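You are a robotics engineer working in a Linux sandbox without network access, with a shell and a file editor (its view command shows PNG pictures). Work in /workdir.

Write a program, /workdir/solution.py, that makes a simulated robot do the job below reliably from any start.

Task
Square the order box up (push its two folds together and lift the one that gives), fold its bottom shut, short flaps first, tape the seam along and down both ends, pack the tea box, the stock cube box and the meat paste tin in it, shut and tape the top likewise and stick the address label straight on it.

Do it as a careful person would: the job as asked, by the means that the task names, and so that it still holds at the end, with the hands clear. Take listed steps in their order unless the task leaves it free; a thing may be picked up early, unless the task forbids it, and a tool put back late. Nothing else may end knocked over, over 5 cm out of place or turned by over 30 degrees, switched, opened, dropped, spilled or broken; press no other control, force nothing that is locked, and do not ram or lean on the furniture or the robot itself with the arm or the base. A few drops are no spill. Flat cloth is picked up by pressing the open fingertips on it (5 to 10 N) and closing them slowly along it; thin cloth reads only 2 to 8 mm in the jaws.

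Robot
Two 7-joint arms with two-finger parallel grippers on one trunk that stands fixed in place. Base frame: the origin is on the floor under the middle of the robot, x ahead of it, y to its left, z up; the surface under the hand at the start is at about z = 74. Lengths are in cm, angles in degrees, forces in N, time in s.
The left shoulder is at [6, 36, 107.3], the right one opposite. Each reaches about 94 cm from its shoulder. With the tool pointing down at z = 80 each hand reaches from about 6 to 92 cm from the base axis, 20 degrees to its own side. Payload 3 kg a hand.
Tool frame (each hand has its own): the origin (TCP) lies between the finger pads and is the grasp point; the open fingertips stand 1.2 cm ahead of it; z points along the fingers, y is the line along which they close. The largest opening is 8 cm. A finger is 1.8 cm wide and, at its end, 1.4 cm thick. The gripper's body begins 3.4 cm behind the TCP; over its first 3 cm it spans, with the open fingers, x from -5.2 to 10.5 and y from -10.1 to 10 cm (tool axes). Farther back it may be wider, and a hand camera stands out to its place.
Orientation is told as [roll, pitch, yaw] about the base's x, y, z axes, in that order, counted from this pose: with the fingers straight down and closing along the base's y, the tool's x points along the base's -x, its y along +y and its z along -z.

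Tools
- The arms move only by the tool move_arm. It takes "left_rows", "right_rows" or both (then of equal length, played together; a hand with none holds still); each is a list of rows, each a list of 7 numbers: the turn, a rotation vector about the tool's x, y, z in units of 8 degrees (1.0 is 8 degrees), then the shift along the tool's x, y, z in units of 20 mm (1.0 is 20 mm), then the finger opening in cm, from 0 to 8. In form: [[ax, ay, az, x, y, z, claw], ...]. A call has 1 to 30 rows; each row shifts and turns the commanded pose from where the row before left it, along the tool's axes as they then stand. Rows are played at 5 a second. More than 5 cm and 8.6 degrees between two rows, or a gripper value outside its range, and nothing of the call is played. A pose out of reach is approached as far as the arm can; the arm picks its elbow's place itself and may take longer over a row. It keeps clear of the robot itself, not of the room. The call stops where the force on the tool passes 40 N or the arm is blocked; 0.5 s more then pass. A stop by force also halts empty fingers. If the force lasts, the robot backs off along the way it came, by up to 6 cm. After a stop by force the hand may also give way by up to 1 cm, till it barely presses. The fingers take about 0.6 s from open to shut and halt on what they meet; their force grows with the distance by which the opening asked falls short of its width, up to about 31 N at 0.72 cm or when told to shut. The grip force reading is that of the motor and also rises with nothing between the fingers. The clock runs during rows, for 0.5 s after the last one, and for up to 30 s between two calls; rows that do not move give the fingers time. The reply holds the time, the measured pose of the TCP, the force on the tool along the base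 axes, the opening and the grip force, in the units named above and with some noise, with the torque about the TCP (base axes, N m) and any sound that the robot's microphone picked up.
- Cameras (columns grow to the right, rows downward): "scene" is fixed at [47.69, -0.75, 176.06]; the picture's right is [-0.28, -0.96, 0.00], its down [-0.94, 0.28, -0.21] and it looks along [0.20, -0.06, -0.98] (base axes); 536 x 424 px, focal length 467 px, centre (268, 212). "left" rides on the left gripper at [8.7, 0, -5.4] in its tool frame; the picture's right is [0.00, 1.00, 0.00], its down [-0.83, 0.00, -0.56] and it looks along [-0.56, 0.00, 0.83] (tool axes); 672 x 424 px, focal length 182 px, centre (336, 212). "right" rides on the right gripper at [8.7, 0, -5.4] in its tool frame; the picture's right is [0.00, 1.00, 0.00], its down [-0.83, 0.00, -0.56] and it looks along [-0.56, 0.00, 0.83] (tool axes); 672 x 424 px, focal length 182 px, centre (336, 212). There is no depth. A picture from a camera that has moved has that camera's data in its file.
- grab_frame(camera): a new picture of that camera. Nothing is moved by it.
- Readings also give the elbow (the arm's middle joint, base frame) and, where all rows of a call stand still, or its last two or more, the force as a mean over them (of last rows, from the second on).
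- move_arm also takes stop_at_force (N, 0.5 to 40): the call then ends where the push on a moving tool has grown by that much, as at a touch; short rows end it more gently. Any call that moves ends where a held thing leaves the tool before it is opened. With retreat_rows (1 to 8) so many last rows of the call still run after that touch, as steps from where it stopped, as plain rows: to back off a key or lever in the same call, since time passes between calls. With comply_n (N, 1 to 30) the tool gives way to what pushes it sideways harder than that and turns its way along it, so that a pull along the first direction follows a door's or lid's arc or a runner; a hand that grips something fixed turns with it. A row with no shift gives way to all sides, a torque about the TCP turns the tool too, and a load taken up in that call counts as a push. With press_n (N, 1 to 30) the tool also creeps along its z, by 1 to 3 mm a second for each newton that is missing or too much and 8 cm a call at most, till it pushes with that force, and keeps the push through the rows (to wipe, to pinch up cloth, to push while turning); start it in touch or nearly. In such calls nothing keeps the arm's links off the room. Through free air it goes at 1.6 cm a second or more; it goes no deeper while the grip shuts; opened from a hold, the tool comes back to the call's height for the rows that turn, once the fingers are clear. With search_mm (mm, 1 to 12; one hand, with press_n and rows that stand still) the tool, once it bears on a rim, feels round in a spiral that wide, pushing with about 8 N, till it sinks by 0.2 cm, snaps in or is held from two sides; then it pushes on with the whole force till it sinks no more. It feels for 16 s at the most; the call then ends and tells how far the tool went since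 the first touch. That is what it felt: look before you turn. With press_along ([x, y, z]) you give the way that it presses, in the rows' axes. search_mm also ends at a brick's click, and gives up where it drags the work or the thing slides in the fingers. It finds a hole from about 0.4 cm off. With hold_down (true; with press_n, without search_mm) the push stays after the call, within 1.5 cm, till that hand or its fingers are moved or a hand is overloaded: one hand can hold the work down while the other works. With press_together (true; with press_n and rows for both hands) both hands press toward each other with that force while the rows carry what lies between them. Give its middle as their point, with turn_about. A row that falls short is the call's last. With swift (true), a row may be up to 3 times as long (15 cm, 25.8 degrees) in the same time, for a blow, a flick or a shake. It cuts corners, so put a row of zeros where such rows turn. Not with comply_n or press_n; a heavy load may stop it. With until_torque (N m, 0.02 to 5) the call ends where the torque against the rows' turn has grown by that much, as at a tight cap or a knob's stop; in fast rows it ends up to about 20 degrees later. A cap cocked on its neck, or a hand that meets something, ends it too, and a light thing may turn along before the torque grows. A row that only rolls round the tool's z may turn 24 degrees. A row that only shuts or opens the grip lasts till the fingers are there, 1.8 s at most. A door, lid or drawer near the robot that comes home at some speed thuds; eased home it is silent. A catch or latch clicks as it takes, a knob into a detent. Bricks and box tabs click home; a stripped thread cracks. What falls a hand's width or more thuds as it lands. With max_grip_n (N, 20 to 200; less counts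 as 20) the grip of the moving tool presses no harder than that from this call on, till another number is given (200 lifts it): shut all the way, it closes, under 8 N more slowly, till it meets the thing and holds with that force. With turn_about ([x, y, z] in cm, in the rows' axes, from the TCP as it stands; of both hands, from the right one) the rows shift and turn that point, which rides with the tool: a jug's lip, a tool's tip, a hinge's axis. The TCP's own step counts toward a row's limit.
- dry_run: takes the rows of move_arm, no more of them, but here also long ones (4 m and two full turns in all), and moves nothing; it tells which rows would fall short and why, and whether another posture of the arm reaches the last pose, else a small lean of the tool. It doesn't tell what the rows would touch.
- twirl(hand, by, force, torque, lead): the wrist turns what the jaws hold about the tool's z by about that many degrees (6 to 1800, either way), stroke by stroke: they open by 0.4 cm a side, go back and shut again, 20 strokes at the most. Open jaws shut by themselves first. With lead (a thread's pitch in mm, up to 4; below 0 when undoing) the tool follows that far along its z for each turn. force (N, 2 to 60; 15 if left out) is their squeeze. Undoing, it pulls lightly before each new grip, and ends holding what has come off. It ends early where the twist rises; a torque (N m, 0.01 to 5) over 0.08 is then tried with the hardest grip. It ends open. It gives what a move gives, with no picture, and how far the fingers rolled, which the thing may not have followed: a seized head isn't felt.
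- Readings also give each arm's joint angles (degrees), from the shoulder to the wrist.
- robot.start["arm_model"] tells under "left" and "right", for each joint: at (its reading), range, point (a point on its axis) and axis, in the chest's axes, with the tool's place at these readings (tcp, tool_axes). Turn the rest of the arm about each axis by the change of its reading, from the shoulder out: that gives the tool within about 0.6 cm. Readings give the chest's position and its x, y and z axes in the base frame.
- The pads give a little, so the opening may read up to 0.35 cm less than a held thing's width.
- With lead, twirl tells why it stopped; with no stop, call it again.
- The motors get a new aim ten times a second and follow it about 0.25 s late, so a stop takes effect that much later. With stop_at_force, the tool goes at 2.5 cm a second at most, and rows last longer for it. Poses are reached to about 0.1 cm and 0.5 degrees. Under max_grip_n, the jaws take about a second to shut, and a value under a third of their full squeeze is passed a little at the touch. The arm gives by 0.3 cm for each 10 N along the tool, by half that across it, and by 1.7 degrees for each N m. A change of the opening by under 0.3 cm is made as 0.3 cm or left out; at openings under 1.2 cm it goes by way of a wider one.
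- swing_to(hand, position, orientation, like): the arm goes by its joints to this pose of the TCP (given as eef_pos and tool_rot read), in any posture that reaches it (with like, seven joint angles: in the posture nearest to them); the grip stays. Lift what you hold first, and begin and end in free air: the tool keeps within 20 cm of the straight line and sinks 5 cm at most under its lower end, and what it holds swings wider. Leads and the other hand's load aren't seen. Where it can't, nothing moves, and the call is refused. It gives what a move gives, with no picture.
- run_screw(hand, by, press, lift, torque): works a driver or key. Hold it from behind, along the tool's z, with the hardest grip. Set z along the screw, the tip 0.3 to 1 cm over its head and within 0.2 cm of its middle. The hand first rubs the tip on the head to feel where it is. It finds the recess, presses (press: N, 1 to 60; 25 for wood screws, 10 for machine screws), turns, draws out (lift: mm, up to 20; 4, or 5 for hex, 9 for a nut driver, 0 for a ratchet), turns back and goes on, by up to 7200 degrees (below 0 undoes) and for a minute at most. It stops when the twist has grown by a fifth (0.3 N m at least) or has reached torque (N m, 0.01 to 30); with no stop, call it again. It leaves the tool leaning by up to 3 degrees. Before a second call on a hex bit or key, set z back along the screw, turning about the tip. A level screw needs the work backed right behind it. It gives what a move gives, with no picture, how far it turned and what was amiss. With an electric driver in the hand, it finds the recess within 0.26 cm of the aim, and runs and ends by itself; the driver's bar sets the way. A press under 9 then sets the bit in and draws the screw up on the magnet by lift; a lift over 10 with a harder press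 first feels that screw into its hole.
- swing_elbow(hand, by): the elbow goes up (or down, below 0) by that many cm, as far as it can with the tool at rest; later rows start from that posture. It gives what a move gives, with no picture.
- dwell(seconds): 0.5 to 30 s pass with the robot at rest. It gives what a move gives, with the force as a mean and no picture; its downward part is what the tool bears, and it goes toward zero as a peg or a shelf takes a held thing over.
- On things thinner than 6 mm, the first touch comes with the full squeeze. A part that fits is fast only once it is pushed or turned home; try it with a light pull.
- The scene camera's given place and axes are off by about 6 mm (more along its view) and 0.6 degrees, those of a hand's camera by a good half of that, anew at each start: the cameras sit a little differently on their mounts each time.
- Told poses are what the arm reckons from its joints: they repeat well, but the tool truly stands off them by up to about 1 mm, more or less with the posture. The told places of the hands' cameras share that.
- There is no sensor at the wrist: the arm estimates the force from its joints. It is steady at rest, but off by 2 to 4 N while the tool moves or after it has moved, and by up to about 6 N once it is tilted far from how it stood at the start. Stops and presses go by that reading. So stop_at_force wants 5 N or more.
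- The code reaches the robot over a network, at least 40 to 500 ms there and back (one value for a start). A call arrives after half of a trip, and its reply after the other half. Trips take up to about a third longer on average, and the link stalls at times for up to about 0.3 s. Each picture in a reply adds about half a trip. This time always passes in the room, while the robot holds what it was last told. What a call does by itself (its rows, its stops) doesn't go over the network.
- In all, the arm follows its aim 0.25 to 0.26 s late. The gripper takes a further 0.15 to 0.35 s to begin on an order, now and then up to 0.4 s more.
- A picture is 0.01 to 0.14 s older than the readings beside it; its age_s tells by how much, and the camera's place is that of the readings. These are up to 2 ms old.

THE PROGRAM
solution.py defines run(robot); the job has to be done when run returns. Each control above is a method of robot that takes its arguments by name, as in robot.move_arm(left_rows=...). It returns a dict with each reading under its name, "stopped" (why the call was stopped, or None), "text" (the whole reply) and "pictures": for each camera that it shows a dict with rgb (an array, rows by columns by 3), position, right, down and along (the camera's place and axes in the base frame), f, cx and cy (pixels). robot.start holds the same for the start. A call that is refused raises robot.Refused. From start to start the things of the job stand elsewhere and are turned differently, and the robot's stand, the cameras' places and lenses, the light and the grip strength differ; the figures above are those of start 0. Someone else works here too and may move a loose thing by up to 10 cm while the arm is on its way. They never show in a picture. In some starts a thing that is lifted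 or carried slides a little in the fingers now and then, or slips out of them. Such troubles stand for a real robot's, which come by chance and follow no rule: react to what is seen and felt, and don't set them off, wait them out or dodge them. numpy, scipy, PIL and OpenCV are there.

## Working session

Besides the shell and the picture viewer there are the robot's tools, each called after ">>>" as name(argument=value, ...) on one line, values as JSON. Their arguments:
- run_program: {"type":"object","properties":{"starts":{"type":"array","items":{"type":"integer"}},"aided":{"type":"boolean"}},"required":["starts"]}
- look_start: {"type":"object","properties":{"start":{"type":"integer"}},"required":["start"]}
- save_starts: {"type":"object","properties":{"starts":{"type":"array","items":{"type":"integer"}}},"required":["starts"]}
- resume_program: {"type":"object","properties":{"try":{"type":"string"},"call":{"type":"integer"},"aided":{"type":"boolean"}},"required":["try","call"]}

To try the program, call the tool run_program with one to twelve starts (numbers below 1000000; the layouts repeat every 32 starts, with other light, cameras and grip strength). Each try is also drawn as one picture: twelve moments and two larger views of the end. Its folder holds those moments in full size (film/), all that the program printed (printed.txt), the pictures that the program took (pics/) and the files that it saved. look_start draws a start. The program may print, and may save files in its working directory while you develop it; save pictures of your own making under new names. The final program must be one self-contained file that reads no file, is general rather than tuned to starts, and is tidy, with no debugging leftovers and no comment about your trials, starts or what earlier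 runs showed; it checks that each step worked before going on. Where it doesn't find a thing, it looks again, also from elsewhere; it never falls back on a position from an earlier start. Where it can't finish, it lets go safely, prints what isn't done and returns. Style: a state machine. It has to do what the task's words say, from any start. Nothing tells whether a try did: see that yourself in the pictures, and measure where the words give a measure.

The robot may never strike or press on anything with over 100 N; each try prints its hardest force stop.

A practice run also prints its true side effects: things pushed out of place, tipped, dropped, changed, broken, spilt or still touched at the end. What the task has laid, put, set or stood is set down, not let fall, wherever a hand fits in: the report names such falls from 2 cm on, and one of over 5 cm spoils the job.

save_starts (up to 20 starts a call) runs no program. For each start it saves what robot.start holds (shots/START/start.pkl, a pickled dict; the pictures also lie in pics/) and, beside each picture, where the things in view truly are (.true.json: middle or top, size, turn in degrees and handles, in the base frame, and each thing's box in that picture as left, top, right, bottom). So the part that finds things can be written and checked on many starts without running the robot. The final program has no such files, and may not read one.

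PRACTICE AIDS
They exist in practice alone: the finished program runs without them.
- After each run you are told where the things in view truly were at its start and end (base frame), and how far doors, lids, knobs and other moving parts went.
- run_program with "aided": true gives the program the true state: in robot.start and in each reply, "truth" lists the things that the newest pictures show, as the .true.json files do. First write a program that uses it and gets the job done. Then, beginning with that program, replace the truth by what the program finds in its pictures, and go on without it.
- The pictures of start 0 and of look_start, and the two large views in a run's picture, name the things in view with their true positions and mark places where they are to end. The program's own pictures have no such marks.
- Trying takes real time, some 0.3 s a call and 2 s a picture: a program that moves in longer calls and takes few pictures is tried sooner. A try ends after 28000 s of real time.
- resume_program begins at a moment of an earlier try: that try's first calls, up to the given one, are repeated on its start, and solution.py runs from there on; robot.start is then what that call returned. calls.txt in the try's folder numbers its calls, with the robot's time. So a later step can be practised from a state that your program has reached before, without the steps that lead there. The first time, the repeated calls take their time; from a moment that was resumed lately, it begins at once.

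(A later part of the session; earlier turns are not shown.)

View /workdir/v/m1.png

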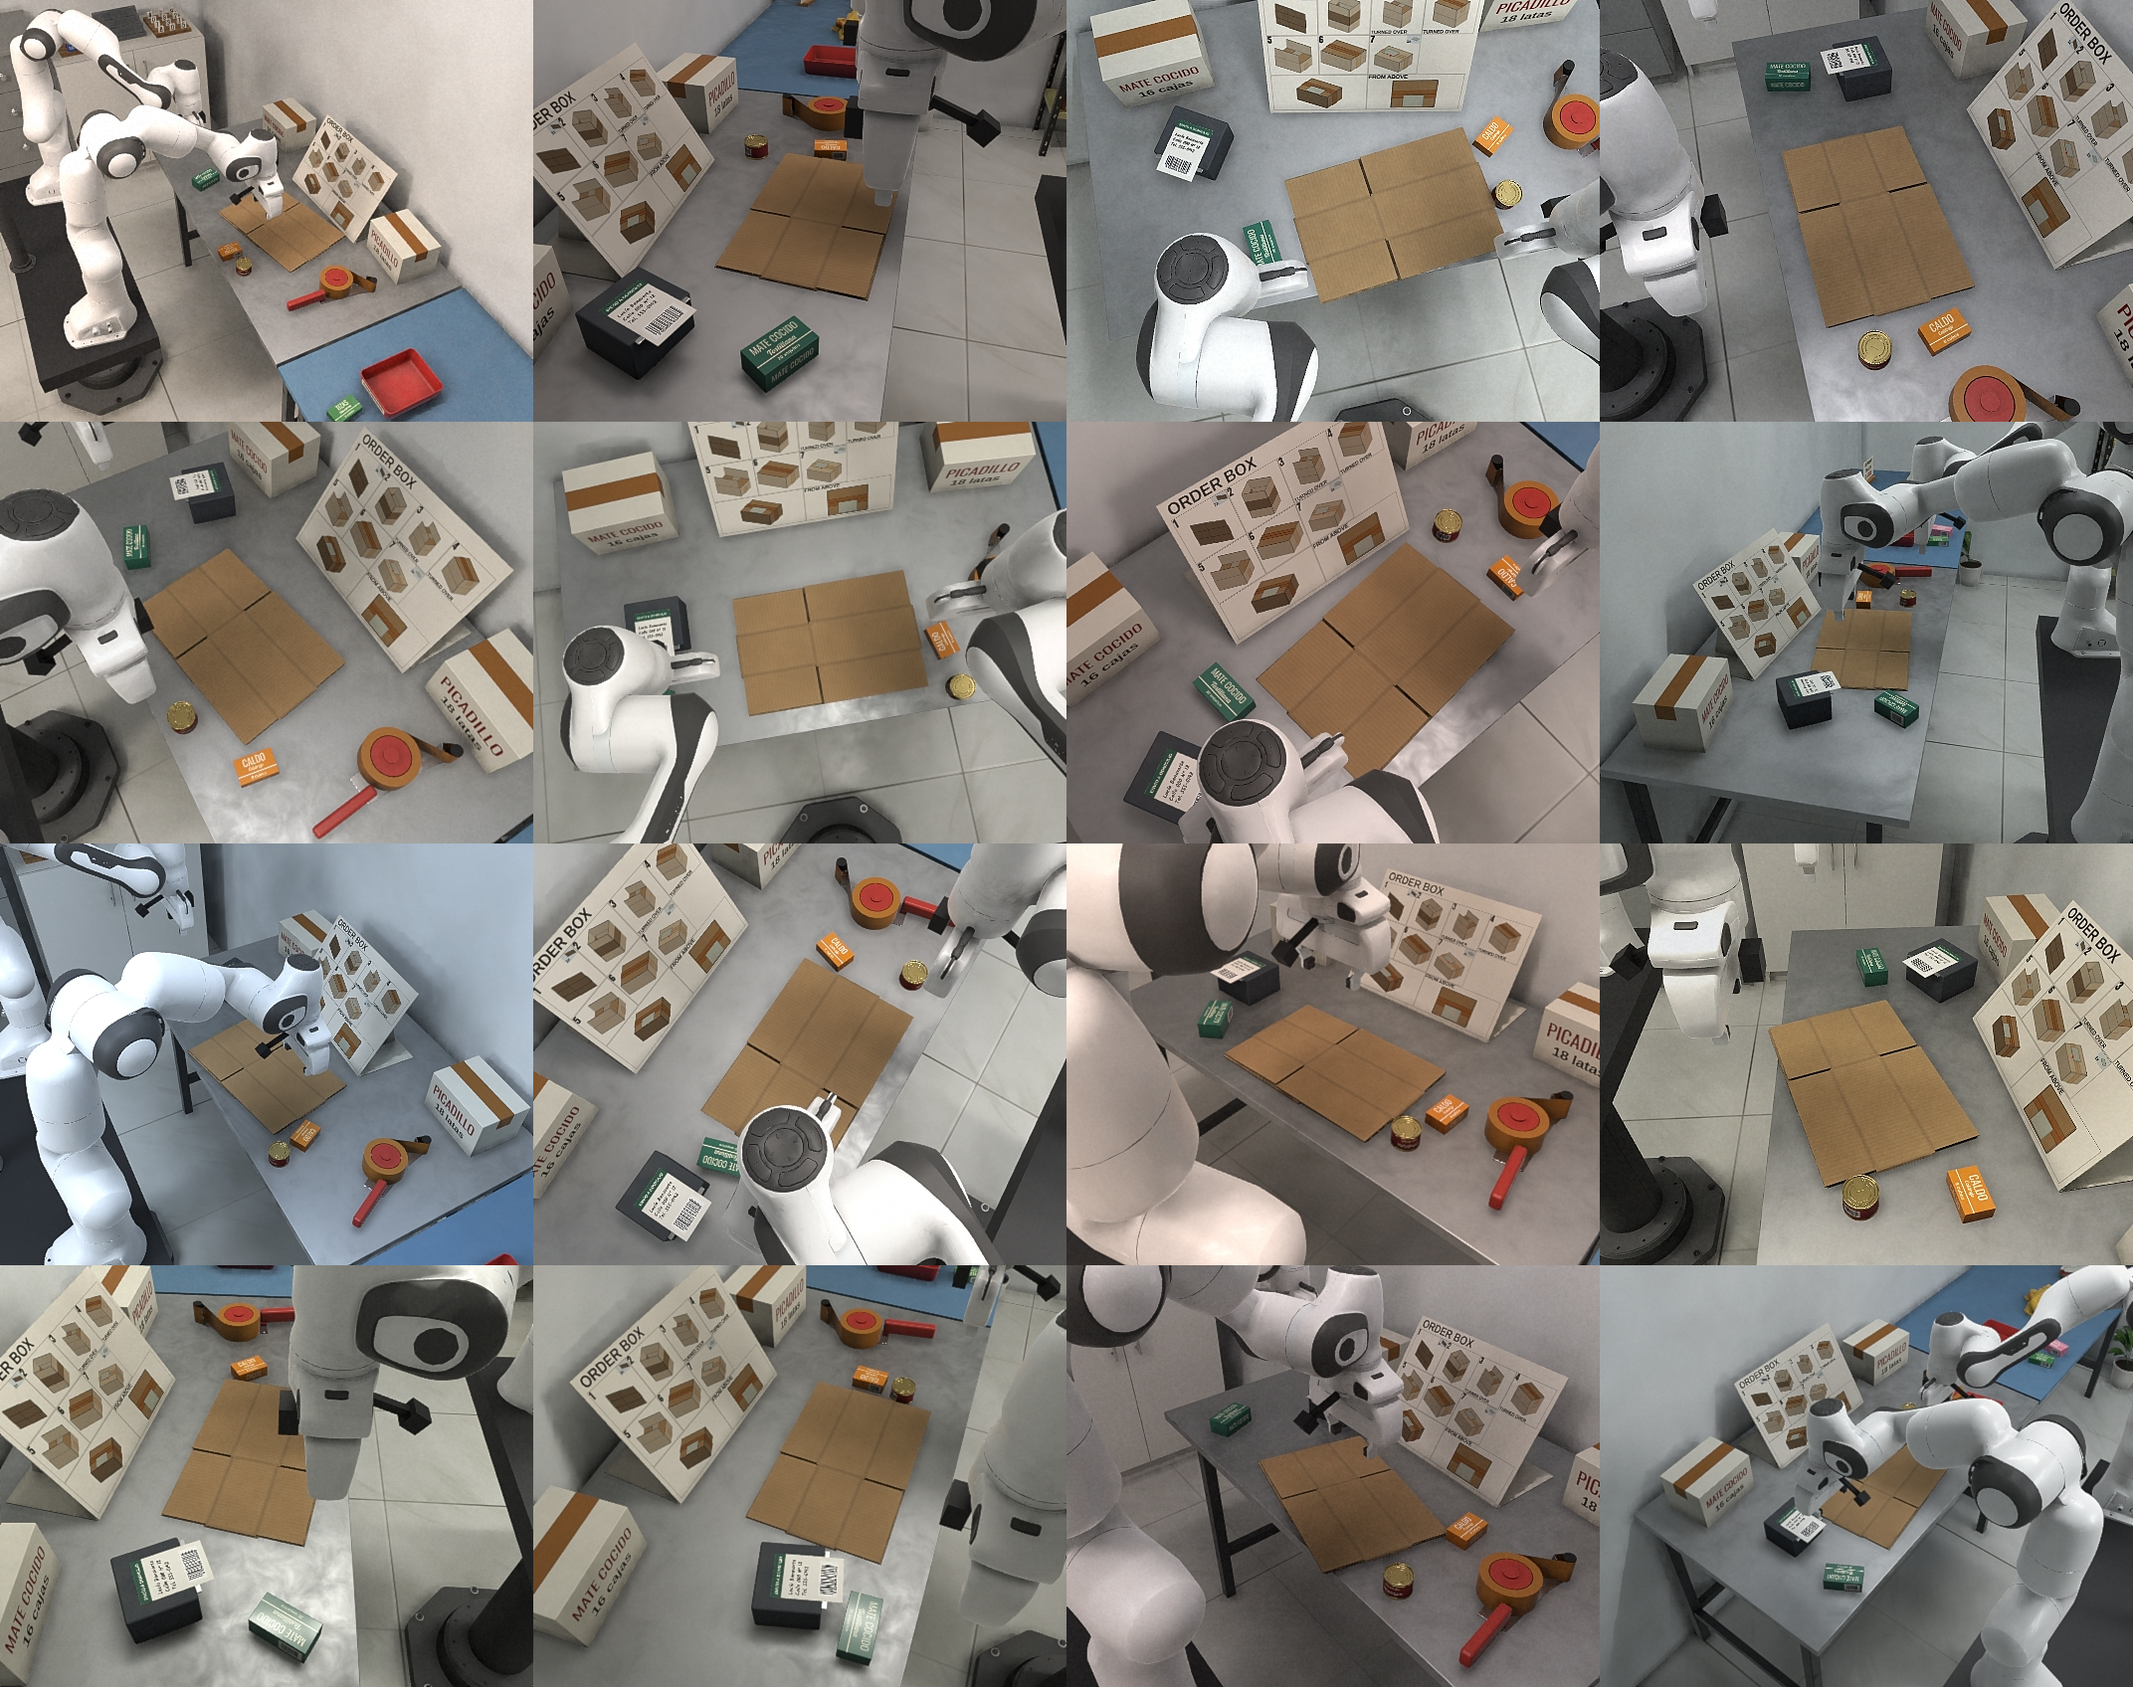

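```bash
cd /workdir; cat > lib0.py <<'E'
import numpy as np, time
from scipy.spatial.transform import Rotation as Rot
R0=np.diag([-1.,1.,-1.])
def rpy2R(rpy): return Rot.from_euler('xyz',rpy,degrees=True).as_matrix()@R0
def R2rpy(R): return Rot.from_matrix(R@R0).as_euler('xyz',degrees=True)
def rot(axis,deg):
    a=np.array(axis,float); return Rot.from_rotvec(a/np.linalg.norm(a)*np.radians(deg)).as_matrix()
def unit(v): v=np.array(v,float); return v/np.linalg.norm(v)
def frame(z,x=None,y=None):
    z=unit(z)
    if y is not None:
        y=np.array(y,float); y=unit(y-z*(y@z)); x=np.cross(y,z)
    else:
        x=np.array(x,float); x=unit(x-z*(x@z)); y=np.cross(z,x)
    return np.column_stack([x,y,z])
class Bot:
    def __init__(s,robot):
        s.r=robot; s.last=robot.start; s.claw={h:min(8,robot.start[h+'_width']) for h in('left','right')}
        s.truth={}
        s.note(robot.start)
    def note(s,o):
        if 'left_eef_pos' in o: s.last=o
        t=o.get('truth')
        if t:
            for x in (t['things'] if isinstance(t,dict) else t): s.truth[x['name']]=x
        return o
    def pose(s,h): return np.array(s.last[h+'_eef_pos'],float), rpy2R(s.last[h+'_tool_rot'])
    def path(s,h,wps,v=4.,w=8.):
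        p,R=s.pose(h); out=[]
        for (q,Q) in wps:
            q=p if q is None else np.array(q,float); Q=R if Q is None else Q
            rv=Rot.from_matrix(R.T@Q).as_rotvec()
            n=max(1,int(np.ceil(max(np.linalg.norm(q-p)/v,np.degrees(np.linalg.norm(rv))/w))))
            for i in range(1,n+1): out.append((p+(q-p)*i/n,R@Rot.from_rotvec(rv*i/n).as_matrix()))
            p,R=q,Q
        return out
    def rows(s,h,poses,claw=None):
        p,R=s.pose(h); out=[]
        if claw is not None: s.claw[h]=claw
        for q,Q in poses:
            out.append(list(np.degrees(Rot.from_matrix(R.T@Q).as_rotvec())/8)+list(R.T@(q-p)/2)+[s.claw[h]]); p,R=q,Q
        return [[float(x) for x in r] for r in out]
    def go(s,h,wps,claw=None,v=4.,w=8.,**kw):
        P=s.path(h,wps,v,w)
        while P:
            o=s.note(s.r.move_arm(**{h+'_rows':s.rows(h,P[:30],claw)},**kw)); P=P[30:]
            if o['stopped']: break
        s.show(h); return o
    def show(s,h):
        o=s.last; print(f"{o['clock']:.1f}",h,o[h+'_eef_pos'],o[h+'_tool_rot'],'F',o[h+'_wrist_force'],'T',o[h+'_torque'],'w',o[h+'_width'],o[h+'_grasp_force'],o[h+'_joint angles'],o['stopped'])
    def look(s,h,cam,target,right):
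        # place the hand camera at cam looking at target
        al=unit(np.array(target,float)-cam); r=np.array(right,float); r=unit(r-al*(r@al)); d=np.cross(al,r)
        Ct=np.column_stack([[0,1,0],[-0.8273,0,-0.5617],[-0.5617,0,0.8273]])
        R=np.column_stack([r,d,al])@Ct.T
        u,_,vt=np.linalg.svd(R); R=u@vt
        return np.array(cam)-R@np.array([8.7,0,-5.4]),R
E
cat > solution.py <<'E'
import sys; sys.path.insert(0,'/workdir')
E
cat lib0.py > solution.py; cat >> solution.py <<'E'
def run(robot):
    b=Bot(robot)
    print(robot.start.get('truth'))
    o=b.go('right',[b.look('right',[66,-8,100],[92,-8,87],[0,1,0])])
    print(o['text']); print(o.keys(), list(o['pictures'].keys()))
    o=robot.grab_frame(camera='right'); print(o.keys(),o['text'])
    o=b.go('right',[([60,-30,105],R0),b.look('right',[66,-55,100],[66.1,-55,74],[0,1,0])])
    o=robot.grab_frame(camera='right')
    print(b.truth.get('red tape gun'))
    o=b.go('left',[b.look('left',[45,28,92],[56,28,80],[0,1,0])])
    o=robot.grab_frame(camera='left')
    o=robot.grab_frame(camera='scene')
    print(robot.dry_run(left_rows=[[0,0,0,0,0,1,8]]))
    print(dir(robot))
E
```

```text
(no output)
```

>>> run_program(starts=[0], aided=true)

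```text
start 0: the program ran to its end; ended at 9 s after 8 calls; force stops 0; side effects: none; picture: runs/003_start0/film.png
truly, at the start (base frame, cm): order box middle [66.7, -2.1, 74.2], turned -97.0 degrees; tea box middle [49.4, 14.7, 76.0], turned -91.0 degrees; order box inside top [62.3, -1.6, 82.8], turned -97.0 degrees; stock cube box middle [72.5, -39.1, 75.4], turned 44.0 degrees; meat paste tin middle [61.5, -39.3, 75.9], turned 168.0 degrees; address label middle [55.6, 28.2, 81.5], turned -74.0 degrees; label feeder middle [58.1, 28.9, 77.7], turned -74.0 degrees; order box left bottom flap middle [58.2, 2.5, 74.9], turned to 0.0 degrees (shut 90.0, open 0.0); order box back bottom flap middle [55.2, -17.8, 75.2], turned to 0.0 degrees (shut 90.0, open 0.0); order box back wall middle [64.5, -19.0, 75.2], turned to 178.0 degrees (shut 90.0, open 0.0); order box left wall middle [67.1, 1.3, 74.9], turned to 2.0 degrees (shut 90.0, open 0.0); order box front bottom flap middle [57.4, -0.9, 74.2], turned to 0.0 degrees (shut 90.0, open 0.0); order box back top flap middle [73.8, -20.2, 75.2], turned to 0.0 degrees (shut 90.0, open 0.0); order box left top flap middle [76.0, 0.2, 74.9], turned to 0.0 degrees (shut 90.0, open 0.0); order box front top flap middle [76.0, -3.4, 74.2], turned to 0.0 degrees (shut 90.0, open 0.0)
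truly, at the end (base frame, cm): order box middle [66.7, -2.1, 74.2], turned -97.0 degrees; tea box middle [49.4, 14.7, 76.0], turned -91.0 degrees; order box inside top [62.3, -1.6, 82.8], turned -97.0 degrees; stock cube box middle [72.5, -39.1, 75.4], turned 44.0 degrees; meat paste tin middle [61.5, -39.3, 75.9], turned 168.0 degrees; address label middle [55.6, 28.2, 81.5], turned -74.0 degrees; label feeder middle [58.1, 28.9, 77.7], turned -74.0 degrees; red tape gun middle [70.8, -55.9, 76.9], turned 13.0 degrees; order box left bottom flap middle [58.2, 2.5, 74.9], turned to 0.0 degrees (shut 90.0, open 0.0); order box front bottom flap middle [57.4, -0.9, 74.2], turned to 0.0 degrees (shut 90.0, open 0.0); order box left wall middle [67.1, 1.3, 74.9], turned to 2.0 degrees (shut 90.0, open 0.0); tin case middle [102.5, -55.0, 80.5], turned -93.0 degrees; order box right top flap middle [73.0, -23.6, 74.5], turned to -0.0 degrees (shut 90.0, open 0.0); order box right wall middle [64.0, -22.5, 74.5], turned to 2.0 degrees (shut 90.0, open 0.0); order box left top flap middle [76.0, 0.2, 74.9], turned to 0.0 degrees (shut 90.0, open 0.0); order box back top flap middle [73.8, -20.2, 75.2], turned to 0.0 degrees (shut 90.0, open 0.0)
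truly, parts that move: order box left bottom flap turns from 90 (shut) to 0 (open) degrees: 0 at the start, 0 to 0 on the way, 0 at the end; order box back bottom flap turns from 90 (shut) to 0 (open) degrees: 0 at the start, 0 to 0 on the way, 0 at the end; order box back wall turns from 90 (shut) to 0 (open) degrees: 178 at the start, 178 to 178 on the way, 178 at the end; order box left wall turns from 90 (shut) to 0 (open) degrees: 2 at the start, 2 to 2 on the way, 2 at the end; order box front bottom flap turns from 90 (shut) to 0 (open) degrees: 0 at the start, 0 to 0 on the way, 0 at the end; order box back top flap turns from 90 (shut) to 0 (open) degrees: 0 at the start, 0 to 0 on the way, 0 at the end; order box left top flap turns from 90 (shut) to 0 (open) degrees: 0 at the start, 0 to 0 on the way, 0 at the end; order box front top flap turns from 90 (shut) to 0 (open) degrees: 0 at the start, 0 to 0 on the way, 0 at the end
': [74.0, 77.8]}, {'name': 'address label', 'centre': [55.6, 28.2, 81.5], 'size': [7.6, 11.4, 0.0], 'yaw': -74.0, 'tilt': 0, 'foot_top_z': [81.4, 81.6]}, {'name': 'label feeder', 'centre': [58.1, 28.9, 77.7], 'size': [12.0, 11.8, 7.5], 'yaw': -74.0, 'tilt': 0, 'foot_top_z': [74.0, 81.5]}, {'name': 'red tape gun', 'centre': [70.8, -55.9, 76.9], 'size': [30.7, 12.5, 5.8], 'yaw': 13.0, 'tilt': 0, 'foot_top_z': [74.0, 79.8], 'handles': [[62.0, -59.7, 76.9]]}, {'name': 'order box left bottom flap', 'centre': [58.2, 2.5, 74.9], 'handles': [[54.4, 0.2, 75.0]], 'moves': 'turns', 'axis': [-0.13, -0.99, 0.03], 'pivot': [62.5, 1.9, 74.9], 'now': 0.0, 'shut_open': [90.0, 0.0]}, {'name': 'order box front bottom flap', 'centre': [57.4, -0.9, 74.2], 'handles': [[54.4, 3.4, 74.2]], 'moves': 'turns', 'axis': [0.13, 0.99, 0.0], 'pivot': [61.7, -1.5, 74.2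], 'now': 0.0, 'shut_open': [90.0, 0.0]}, {'name': 'order box left wall', 'centre': [67.1, 1.3, 74.9], 'moves': 'turns', 'axis': [-0.99, 0.13, 0.0], 'pivot': [66.0, -7.1, 75.0], 'now': 2.0, 'shut_open': [90.0, 0.0]}, {'name': 'tin case', 'centre': [102.5, -55.0, 80.5], 'size': [20.0, 15.0, 13.0], 'yaw': -93.0, 'tilt': 0, 'foot_top_z': [74.0, 87.0]}, {'name': 'order box right top flap', 'centre': [73.0, -23.6, 74.5], 'handles': [[76.4, -24.1, 74.5]], 'moves': 'turns', 'axis': [-0.13, -0.99, 0.03], 'pivot': [68.7, -23.1, 74.5], 'now': -0.0, 'shut_open': [90.0, 0.0]}, {'name': 'order box right wall', 'centre': [64.0, -22.5, 74.5], 'moves': 'turns', 'axis': [-0.99, 0.13, 0.0], 'pivot': [65.1, -14.0, 74.3], 'now': 2.0, 'shut_open': [90.0, 0.0]}, {'name': 'order box left top flap', 'centre': [76.0, 0.2, 74.9], 'handles': [[79.5, -0.3, 74.9]], 'moves': 'turns', 'axis': [0.13, 0.99, -0.03], 'pivot': [71.8, 0.7, 74.9], 'now': 0.0, 'shut_open': [90.0, 0.0]}, {'name': 'order box back top flap', 'centre': [73.8, -20.2, 75.2], 'handles': [[77.2, -20.6, 75.2]], 'moves': 'turns', 'axis': [0.13, 0.99, 0.0], 'pivot': [69.5, -19.6, 75.2], 'now': 0.0, 'shut_open': [90.0, 0.0]}], 'pictures': {}}
['Refused', '__class__', '__delattr__', '__dict__', '__dir__', '__doc__', '__eq__', '__firstlineno__', '__format__', '__ge__', '__getattr__', '__getattribute__', '__getstate__', '__gt__', '__hash__', '__init__', '__init_subclass__', '__le__', '__lt__', '__module__', '__ne__', '__new__', '__reduce__', '__reduce_ex__', '__repr__', '__setattr__', '__sizeof__', '__static_attributes__', '__str__', '__subclasshook__', '__weakref__', '_answer', '_n', 'start']
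```

```bash
cd /workdir; ls -R runs/003_start0 | head -50; cat runs/003_start0/calls.txt | cut -c1-300; cut -c1-400 runs/003_start0/printed.txt | head -70
```

```text
runs/003_start0:
calls.txt
film
film.png
pics
printed.txt
solution.py

runs/003_start0/film:
00_0s.png
01_0s.png
02_6s.png
03_6s.png
04_6s.png
05_6s.png
06_8s.png
07_8s.png
08_8s.png
09_8s.png
10_9s.png
11_9s.png

runs/003_start0/pics:
000_left.json
000_left.png
000_right.json
000_right.png
000_scene.json
000_scene.png
002_right.json
002_right.png
005_right.json
005_right.png
007_left.json
007_left.png
008_scene.json
008_scene.png
1 2.2 s move_arm
2 2.4 s grab_frame
3 6.3 s move_arm
4 6.4 s grab_frame
5 8.1 s move_arm
6 8.2 s grab_frame
7 8.4 s grab_frame
8 8.6 s dry_run
[{'name': 'order box', 'centre': [66.7, -2.1, 74.2], 'size': [24.0, 10.1, 0.4], 'yaw': -97.0, 'tilt': 0, 'foot_top_z': [74.0, 74.3]}, {'name': 'tea box', 'centre': [49.4, 14.7, 76.0], 'size': [10.0, 5.5, 4.0], 'yaw': -91.0, 'tilt': 0, 'foot_top_z': [74.0, 78.0]}, {'name': 'order box inside', 'top': [62.3, -1.6, 82.8], 'size': [22.8, 15.8], 'yaw': -97.0}, {'name': 'stock cube box', 'centre': [72.5,
2.2 right [76.24, -8.04, 99.55] [-0.2, -29.1, 0.1] F [0.2, -2.4, 0.8] T [0.26, 0.01, 0.26] w 8.01 0.1 [18.8, 30.1, 4.1, 96.2, -26.7, 29.0, 42.4] None
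clock: 2.2
left_eef_pos: [57.76, 23.2, 103.31]
left_tool_rot: [0.0, 0.0, 0.0]
left_wrist_force: [1.2, -0.7, -0.3]
left_torque: [0.02, 0.12, 0.07]
left_width: 8.01
left_grasp_force: 0.1
left_joint angles: [8.5, -0.1, 5.4, 124.5, 0.0, 55.5, 13.9]
left_elbow: [13.98, 33.99, 138.91]
right_eef_pos: [76.24, -8.04, 99.55]
right_tool_rot: [-0.2, -29.1, 0.1]
right_wrist_force: [0.2, -2.4, 0.8]
right_torque: [0.26, 0.01, 0.26]
right_width: 8.01
right_grasp_force: 0.1
right_joint angles: [18.8, 30.1, 4.1, 96.2, -26.7, 29.0, 42.4]
right_elbow: [27.6, -27.99, 130.5]
right joints allow a turn about the tool's z of: [120.0, -270.0]
chest position: [-0.03, -0.01, 107.3]
chest axes: [[1.0, 0.0001, 0.0003], [-0.0001, 1.0, 0.0002], [-0.0003, -0.0002, 1.0]]
dict_keys(['stopped', 'text', 'clock', 'left_eef_pos', 'left_tool_rot', 'left_wrist_force', 'left_torque', 'left_width', 'left_grasp_force', 'left_joint angles', 'left_elbow', 'right_eef_pos', 'right_tool_rot', 'right_wrist_force', 'right_torque', 'right_width', 'right_grasp_force', 'right_joint angles', 'right_elbow', "right joints allow a turn about the tool's z of", 'chest position', 'chest axe
dict_keys(['stopped', 'text', 'taken', 'truth', 'pictures']) taken
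6.3 right [70.17, -54.85, 90.49] [0.3, 33.8, 0.0] F [-0.3, 0.8, -1.5] T [-0.12, 0.14, 0.12] w 8.01 0.1 [-12.7, 60.0, -2.5, 47.3, -5.8, 105.6, -14.3] None
{'name': 'red tape gun', 'centre': [70.8, -55.9, 76.9], 'size': [30.7, 12.5, 5.8], 'yaw': 13.0, 'tilt': 0, 'foot_top_z': [74.0, 79.8], 'handles': [[62.0, -59.7, 76.9]]}
8.1 left [54.34, 27.95, 87.86] [-0.1, -8.3, 0.0] F [-0.5, -0.4, -1.1] T [-0.01, -0.02, 0.08] w 8.01 0.1 [6.4, 7.8, 2.8, 144.9, -4.9, 19.1, 13.6] None
{'stopped': None, 'text': 'every row is in reach', 'every row is in reach': '', 'truth': [{'name': 'order box', 'centre': [66.7, -2.1, 74.2], 'size': [24.0, 10.1, 0.4], 'yaw': -97.0, 'tilt': 0, 'foot_top_z': [74.0, 74.3]}, {'name': 'tea box', 'centre': [49.4, 14.7, 76.0], 'size': [10.0, 5.5, 4.0], 'yaw': -91.0, 'tilt': 0, 'foot_top_z': [74.0, 78.0]}, {'name': 'order box inside', 'top': [62.3, -1.6
['Refused', '__class__', '__delattr__', '__dict__', '__dir__', '__doc__', '__eq__', '__firstlineno__', '__format__', '__ge__', '__getattr__', '__getattribute__', '__getstate__', '__gt__', '__hash__', '__init__', '__init_subclass__', '__le__', '__lt__', '__module__', '__ne__', '__new__', '__reduce__', '__reduce_ex__', '__repr__', '__setattr__', '__sizeof__', '__static_attributes__', '__str__', '__s
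```

```bash
cd /workdir; cat > zoom.py <<'E'
import sys
from PIL import Image
# zoom.py out scale file[:l,t,r,b] ...
out=sys.argv[1]; sc=float(sys.argv[2]); ims=[]
for a in sys.argv[3:]:
    f,_,c=a.partition(':'); im=Image.open(f).convert('RGB')
    if c: im=im.crop(tuple(int(x) for x in c.split(',')))
    ims.append(im.resize((int(im.width*sc),int(im.height*sc)),Image.LANCZOS))
w=max(i.width for i in ims); h=max(i.height for i in ims)
nc=max(1,min(len(ims),1700//w)); nr=-(-len(ims)//nc)
W=Image.new('RGB',(w*nc,h*nr))
for k,i in enumerate(ims): W.paste(i,((k%nc)*w,(k//nc)*h))
W.save(out)
E
P=runs/003_start0/pics; python3 zoom.py v/a.png 3 $P/002_right.png:170,60,500,400; python3 zoom.py v/b.png 3 $P/005_right.png:200,40,480,380;  python3 zoom.py v/c.png 2 $P/007_left.png
```

```text
(no output)
```

View /workdir/v/a.png

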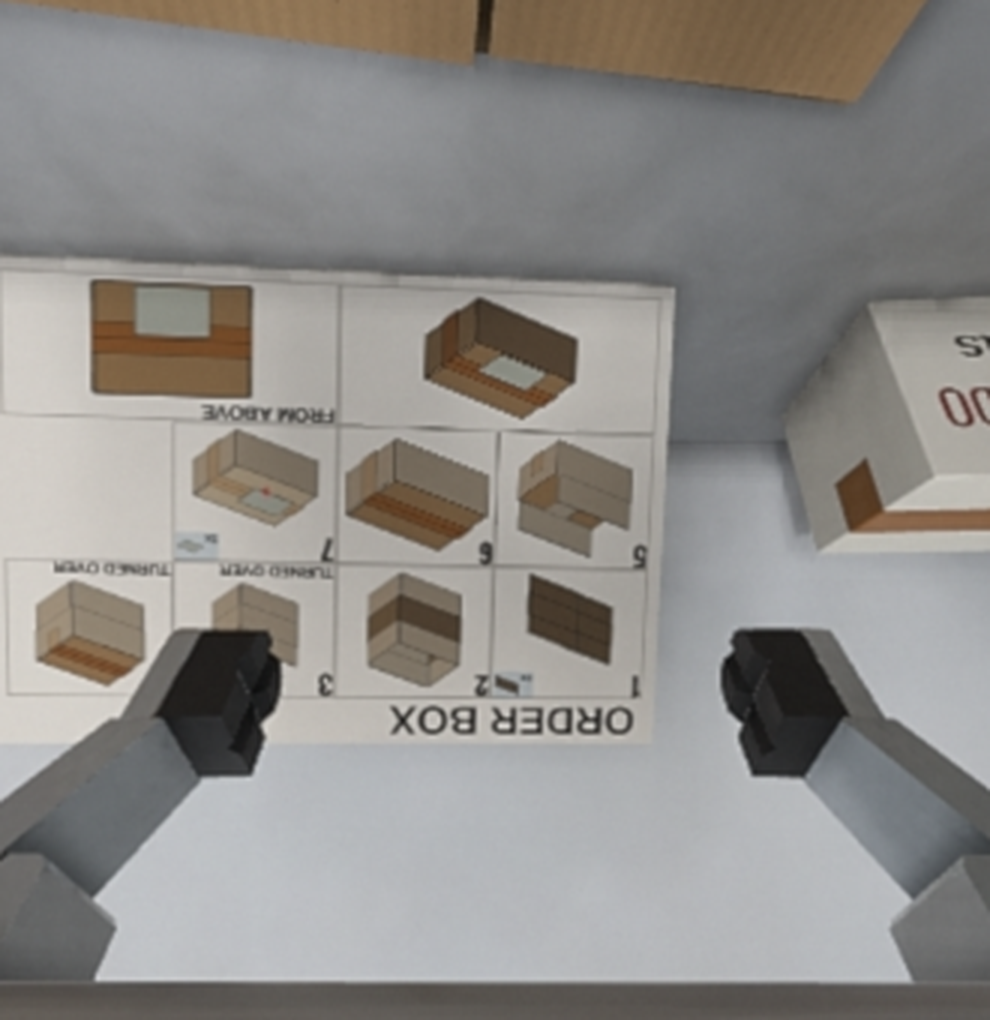

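View /workdir/v/b.png

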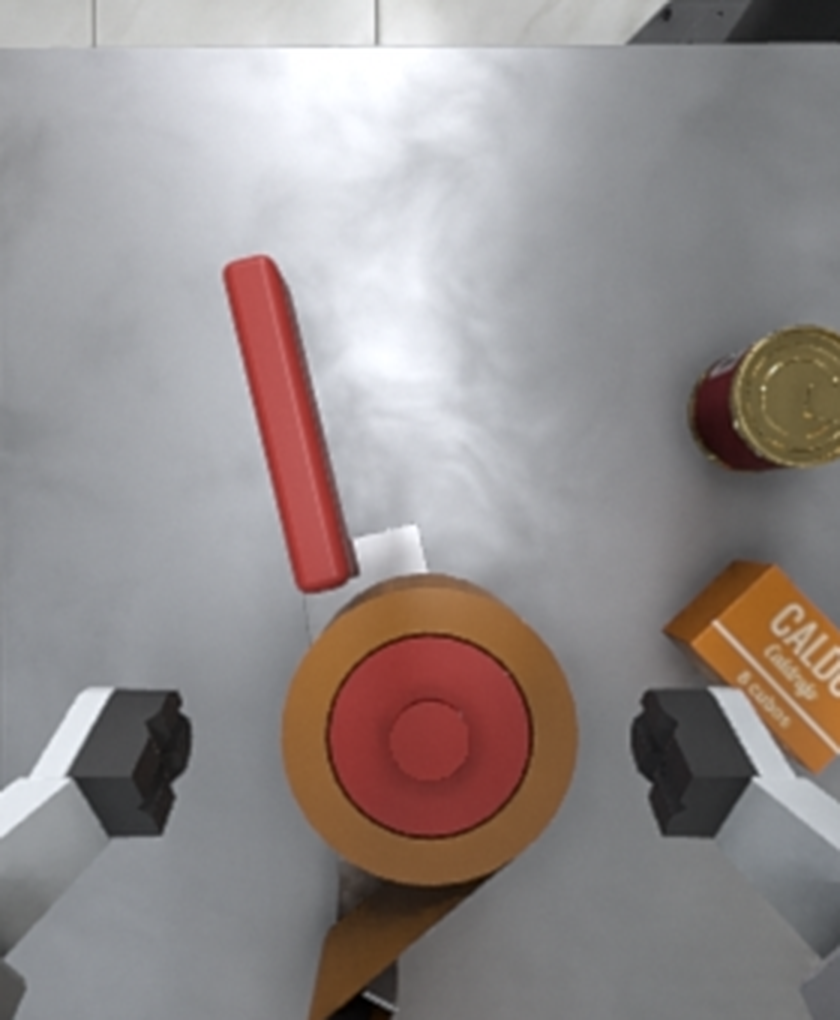

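View /workdir/v/c.png

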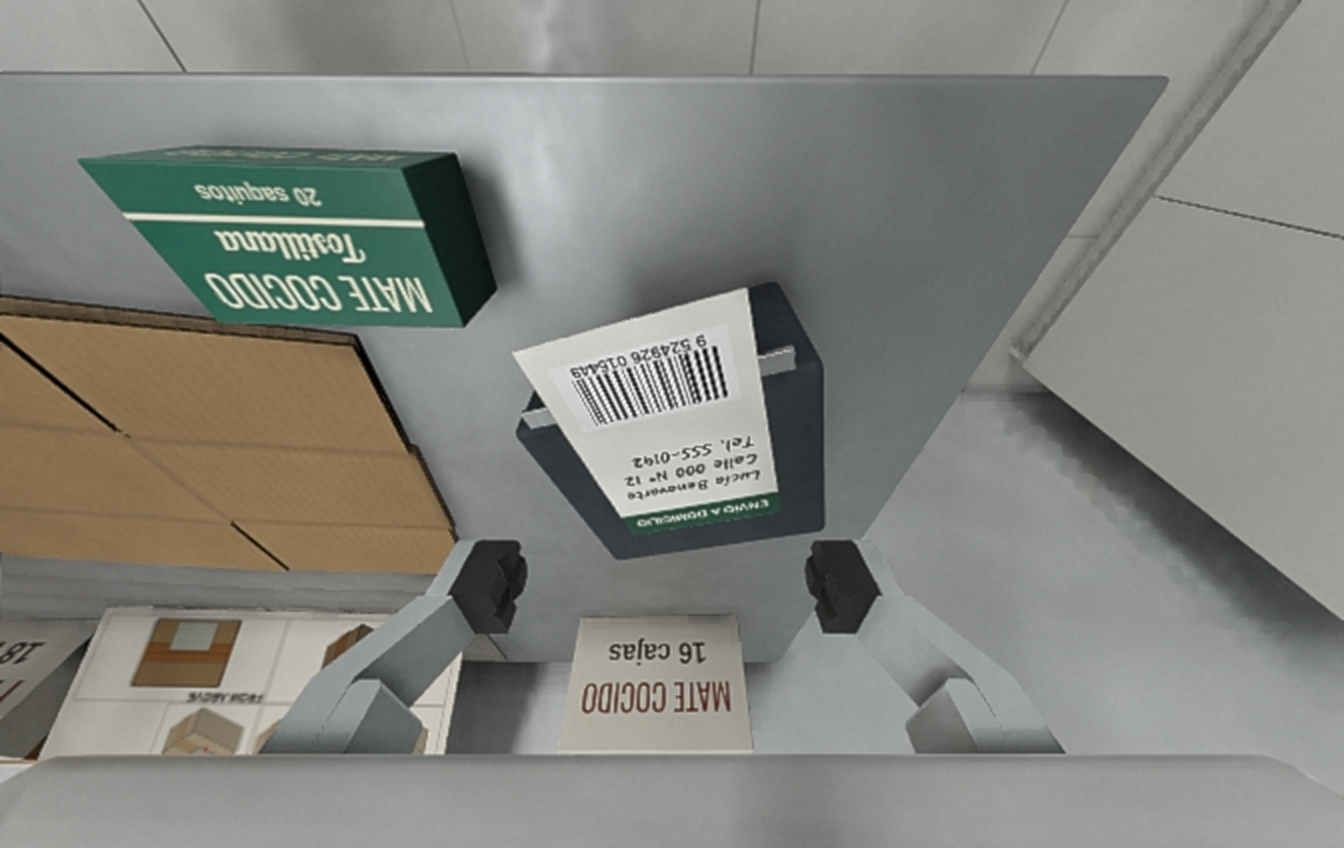

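View /workdir/runs/003_start0/film.png

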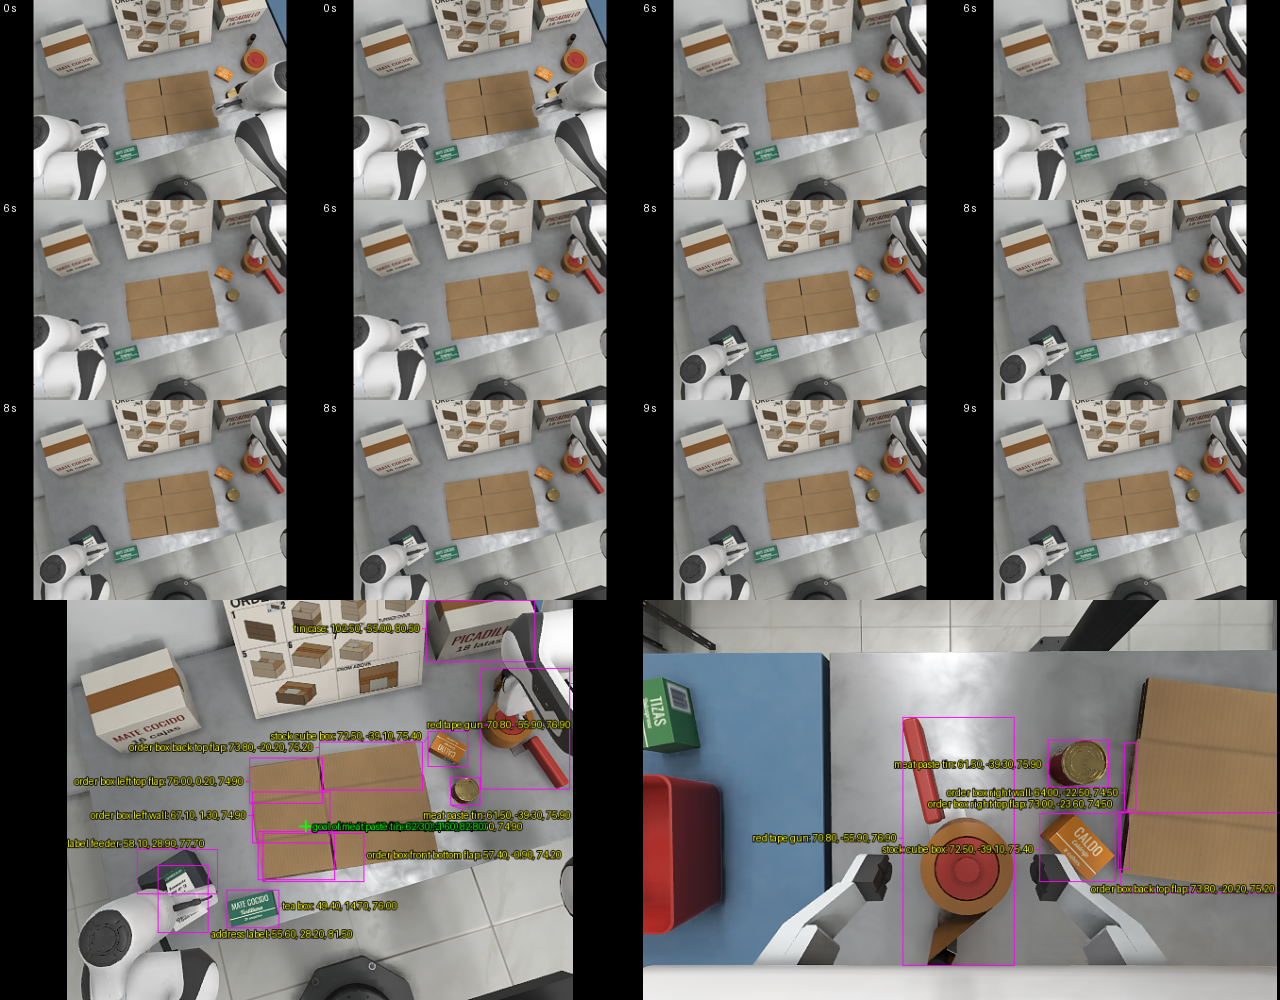

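```bash
cd /workdir; cat lib0.py > solution.py; cat >> solution.py <<'E'
def run(robot):
    b=Bot(robot)
    def shot(h,cam,t,r):
        b.go(h,[b.look(h,cam,t,r)]); robot.grab_frame(camera=h)
    b.go('right',[([60,-50,105],R0)])
    shot('right',[76,-55,96],[79,-55,74],[0,1,0])
    shot('right',[80,-54,92],[81,-54,74],[0,1,0])
    shot('right',[78,-64,88],[83,-54,77],[-1,0,0])
    b.go('right',[([70,-50,105],R0)])
    shot('right',[78,-44,88],[83,-54,77],[1,0,0])
    b.go('right',[([65,-30,105],R0)])
    shot('right',[74,-14,92],[92,-14,81],[0,1,0])
    shot('right',[74,-2,100],[92,-2,92],[0,1,0])
    shot('right',[74,-20,100],[92,-20,92],[0,1,0])
E
```

```text
(no output)
```

>>> run_program(starts=[0])

```text
start 0: the program ran to its end; ended at 27 s after 17 calls; force stops 0; side effects: none; picture: runs/004_start0/film.png
truly, at the start (base frame, cm): order box middle [66.7, -2.1, 74.2], turned -97.0 degrees; tea box middle [49.4, 14.7, 76.0], turned -91.0 degrees; order box inside top [62.3, -1.6, 82.8], turned -97.0 degrees; stock cube box middle [72.5, -39.1, 75.4], turned 44.0 degrees; meat paste tin middle [61.5, -39.3, 75.9], turned 168.0 degrees; address label middle [55.6, 28.2, 81.5], turned -74.0 degrees; label feeder middle [58.1, 28.9, 77.7], turned -74.0 degrees; order box left bottom flap middle [58.2, 2.5, 74.9], turned to 0.0 degrees (shut 90.0, open 0.0); order box back bottom flap middle [55.2, -17.8, 75.2], turned to 0.0 degrees (shut 90.0, open 0.0); order box back wall middle [64.5, -19.0, 75.2], turned to 178.0 degrees (shut 90.0, open 0.0); order box left wall middle [67.1, 1.3, 74.9], turned to 2.0 degrees (shut 90.0, open 0.0); order box front bottom flap middle [57.4, -0.9, 74.2], turned to 0.0 degrees (shut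 90.0, open 0.0); order box back top flap middle [73.8, -20.2, 75.2], turned to 0.0 degrees (shut 90.0, open 0.0); order box left top flap middle [76.0, 0.2, 74.9], turned to 0.0 degrees (shut 90.0, open 0.0); order box front top flap middle [76.0, -3.4, 74.2], turned to 0.0 degrees (shut 90.0, open 0.0)
truly, at the end (base frame, cm): order box middle [66.7, -2.1, 74.2], turned -97.0 degrees; tea box middle [49.4, 14.7, 76.0], turned -91.0 degrees; order box inside top [62.3, -1.6, 82.8], turned -97.0 degrees; stock cube box middle [72.5, -39.1, 75.4], turned 44.0 degrees; meat paste tin middle [61.5, -39.3, 75.9], turned 168.0 degrees; address label middle [55.6, 28.2, 81.5], turned -74.0 degrees; order box leaflet middle [101.3, -18.5, 87.3], turned -94.0 degrees; label feeder middle [58.1, 28.9, 77.7], turned -74.0 degrees; order box back top flap middle [73.8, -20.2, 75.2], turned to 0.0 degrees (shut 90.0, open 0.0); order box front top flap middle [76.0, -3.4, 74.2], turned to 0.0 degrees (shut 90.0, open 0.0); order box back wall middle [64.5, -19.0, 75.2], turned to 178.0 degrees (shut 90.0, open 0.0); order box left top flap middle [76.0, 0.2, 74.9], turned to 0.0 degrees (shut 90.0, open 0.0); order box left bottom flap middle [58.2, 2.5, 74.9], turned to 0.0 degrees (shut 90.0, open 0.0); order box left wall middle [67.1, 1.3, 74.9], turned to 2.0 degrees (shut 90.0, open 0.0); order box front bottom flap middle [57.4, -0.9, 74.2], turned to 0.0 degrees (shut 90.0, open 0.0); order box back bottom flap middle [55.2, -17.8, 75.2], turned to 0.0 degrees (shut 90.0, open 0.0)
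truly, parts that move: order box left bottom flap turns from 90 (shut) to 0 (open) degrees: 0 at the start, 0 to 0 on the way, 0 at the end; order box back bottom flap turns from 90 (shut) to 0 (open) degrees: 0 at the start, 0 to 0 on the way, 0 at the end; order box back wall turns from 90 (shut) to 0 (open) degrees: 178 at the start, 178 to 178 on the way, 178 at the end; order box left wall turns from 90 (shut) to 0 (open) degrees: 2 at the start, 2 to 2 on the way, 2 at the end; order box front bottom flap turns from 90 (shut) to 0 (open) degrees: 0 at the start, 0 to 0 on the way, 0 at the end; order box back top flap turns from 90 (shut) to 0 (open) degrees: 0 at the start, 0 to 0 on the way, 0 at the end; order box left top flap turns from 90 (shut) to 0 (open) degrees: 0 at the start, 0 to 0 on the way, 0 at the end; order box front top flap turns from 90 (shut) to 0 (open) degrees: 0 at the start, 0 to 0 on the way, 0 at the end
2.6 right [59.97, -49.89, 105.0] [0.0, 0.0, 0.0] F [0.6, -0.7, 0.2] T [0.07, 0.16, 0.02] w 8.01 0.0 [-6.1, 2.8, -8.4, 118.3, 0.5, 58.9, -14.8] None
5.8 right [76.59, -53.97, 91.14] [0.1, 20.6, 0.1] F [0.6, 0.4, 0.1] T [-0.07, 0.07, 0.02] w 8.01 0.2 [-10.8, 70.0, -7.5, 27.7, 2.1, 102.5, -14.6] None
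6.9 right [76.6, -53.96, 91.15] [0.1, 20.6, 0.1] F [0.7, 0.2, 0.1] T [-0.03, 0.08, 0.0] w 8.01 0.0 [-10.8, 70.0, -7.5, 27.7, 2.1, 102.5, -14.5] None
10.0 right [80.97, -54.91, 84.31] [-14.1, -9.1, 79.8] F [0.6, -1.1, 1.8] T [-0.01, 0.01, 0.2] w 8.01 0.0 [-27.1, 51.5, 15.1, 80.5, -1.6, 36.2, -96.4] None
13.2 right [70.06, -50.09, 105.07] [0.2, 0.0, -0.3] F [0.7, -0.8, -0.7] T [0.15, -0.01, -0.1] w 8.01 0.0 [-9.8, 19.8, -3.1, 94.8, 1.3, 65.5, -13.0] None
15.9 right [80.97, -53.02, 84.1] [13.4, -9.3, -79.6] F [0.6, -1.7, 1.2] T [0.27, 0.08, 0.15] w 8.01 0.1 [0.4, 50.0, -15.6, 84.5, 14.6, 31.5, 58.9] None
18.8 right [64.79, -30.05, 104.97] [0.0, -0.2, 0.0] F [0.7, -2.2, 0.6] T [0.29, 0.08, -0.02] w 8.01 0.0 [6.6, 8.3, -0.8, 111.2, 0.0, 60.2, 5.7] None
21.8 right [84.14, -14.0, 90.78] [-0.1, -24.3, 0.1] F [1.5, -0.2, 2.0] T [0.0, 0.21, 0.06] w 8.01 0.0 [18.6, 48.2, -3.0, 77.8, -9.1, 31.1, 23.7] None
23.7 right [84.2, -1.97, 100.03] [0.0, -32.0, 0.0] F [1.4, -0.1, 1.4] T [0.09, 0.11, 0.21] w 8.01 0.1 [29.7, 49.0, -7.4, 65.3, -13.0, 37.6, 34.6] None
26.3 right [84.33, -19.93, 99.92] [0.1, -32.0, 0.0] F [0.5, -1.6, 0.0] T [0.09, 0.08, 0.22] w 8.01 0.0 [15.5, 36.4, -4.4, 87.9, -9.6, 24.8, 20.2] None
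```

```bash
cd /workdir; P=runs/004_start0/pics; ls $P | grep png; python3 zoom.py v/a.png 2.5 $P/003_right.png:180,40,500,380 $P/005_right.png:180,40,500,380 $P/007_right.png:180,40,500,380 $P/010_right.png:180,40,500,380; python3 zoom.py v/b.png 2.5 $P/013_right.png:180,40,500,380 $P/015_right.png:180,40,500,380 $P/017_right.png:180,40,500,380
```

```text
000_left.png
000_right.png
000_scene.png
004_right.png
006_right.png
008_right.png
012_right.png
016_right.png
018_right.png
021_right.pngTraceback (most recent call last):
  File "/workdir/zoom.py", line 6, in <module>
    f,_,c=a.partition(':'); im=Image.open(f).convert('RGB')
                               ~~~~~~~~~~^^^
    fp = builtins.open(filename, "rb")
FileNotFoundError: [Errno 2] No such file or directory: 'runs/004_start0/pics/003_right.png'
Traceback (most recent call last):
  File "/workdir/zoom.py", line 6, in <module>
    f,_,c=a.partition(':'); im=Image.open(f).convert('RGB')
                               ~~~~~~~~~~^^^
FileNotFoundError: [Errno 2] No such file or directory: 'runs/004_start0/pics/013_right.png'
```

View /workdir/v/a.png

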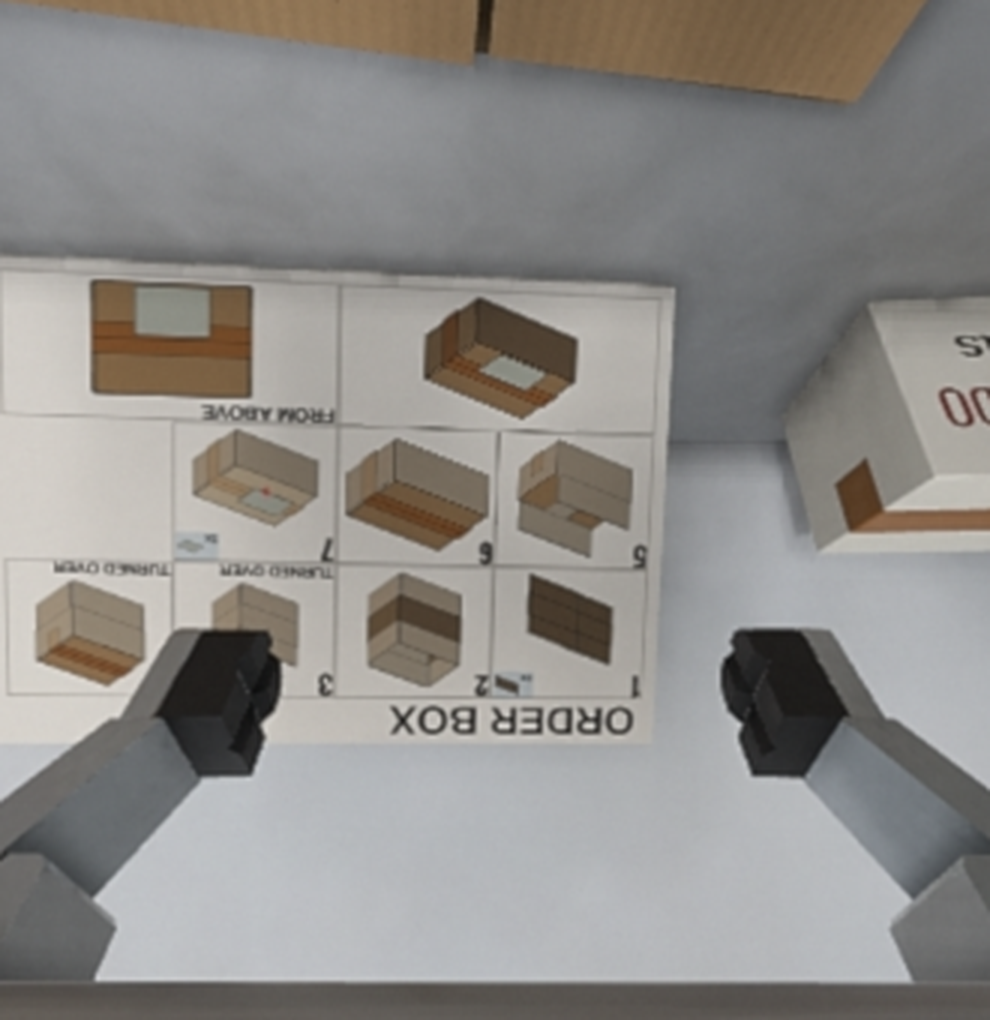

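```bash
cd /workdir; P=runs/004_start0/pics; python3 zoom.py v/a.png 2.5 $P/004_right.png:180,40,500,380  $P/008_right.png:180,40,500,380 $P/012_right.png:180,40,500,380; python3 zoom.py v/b.png 2.5 $P/016_right.png:180,40,500,380 $P/018_right.png:180,40,500,380 $P/021_right.png:180,40,500,380
```

```text
(no output)
```

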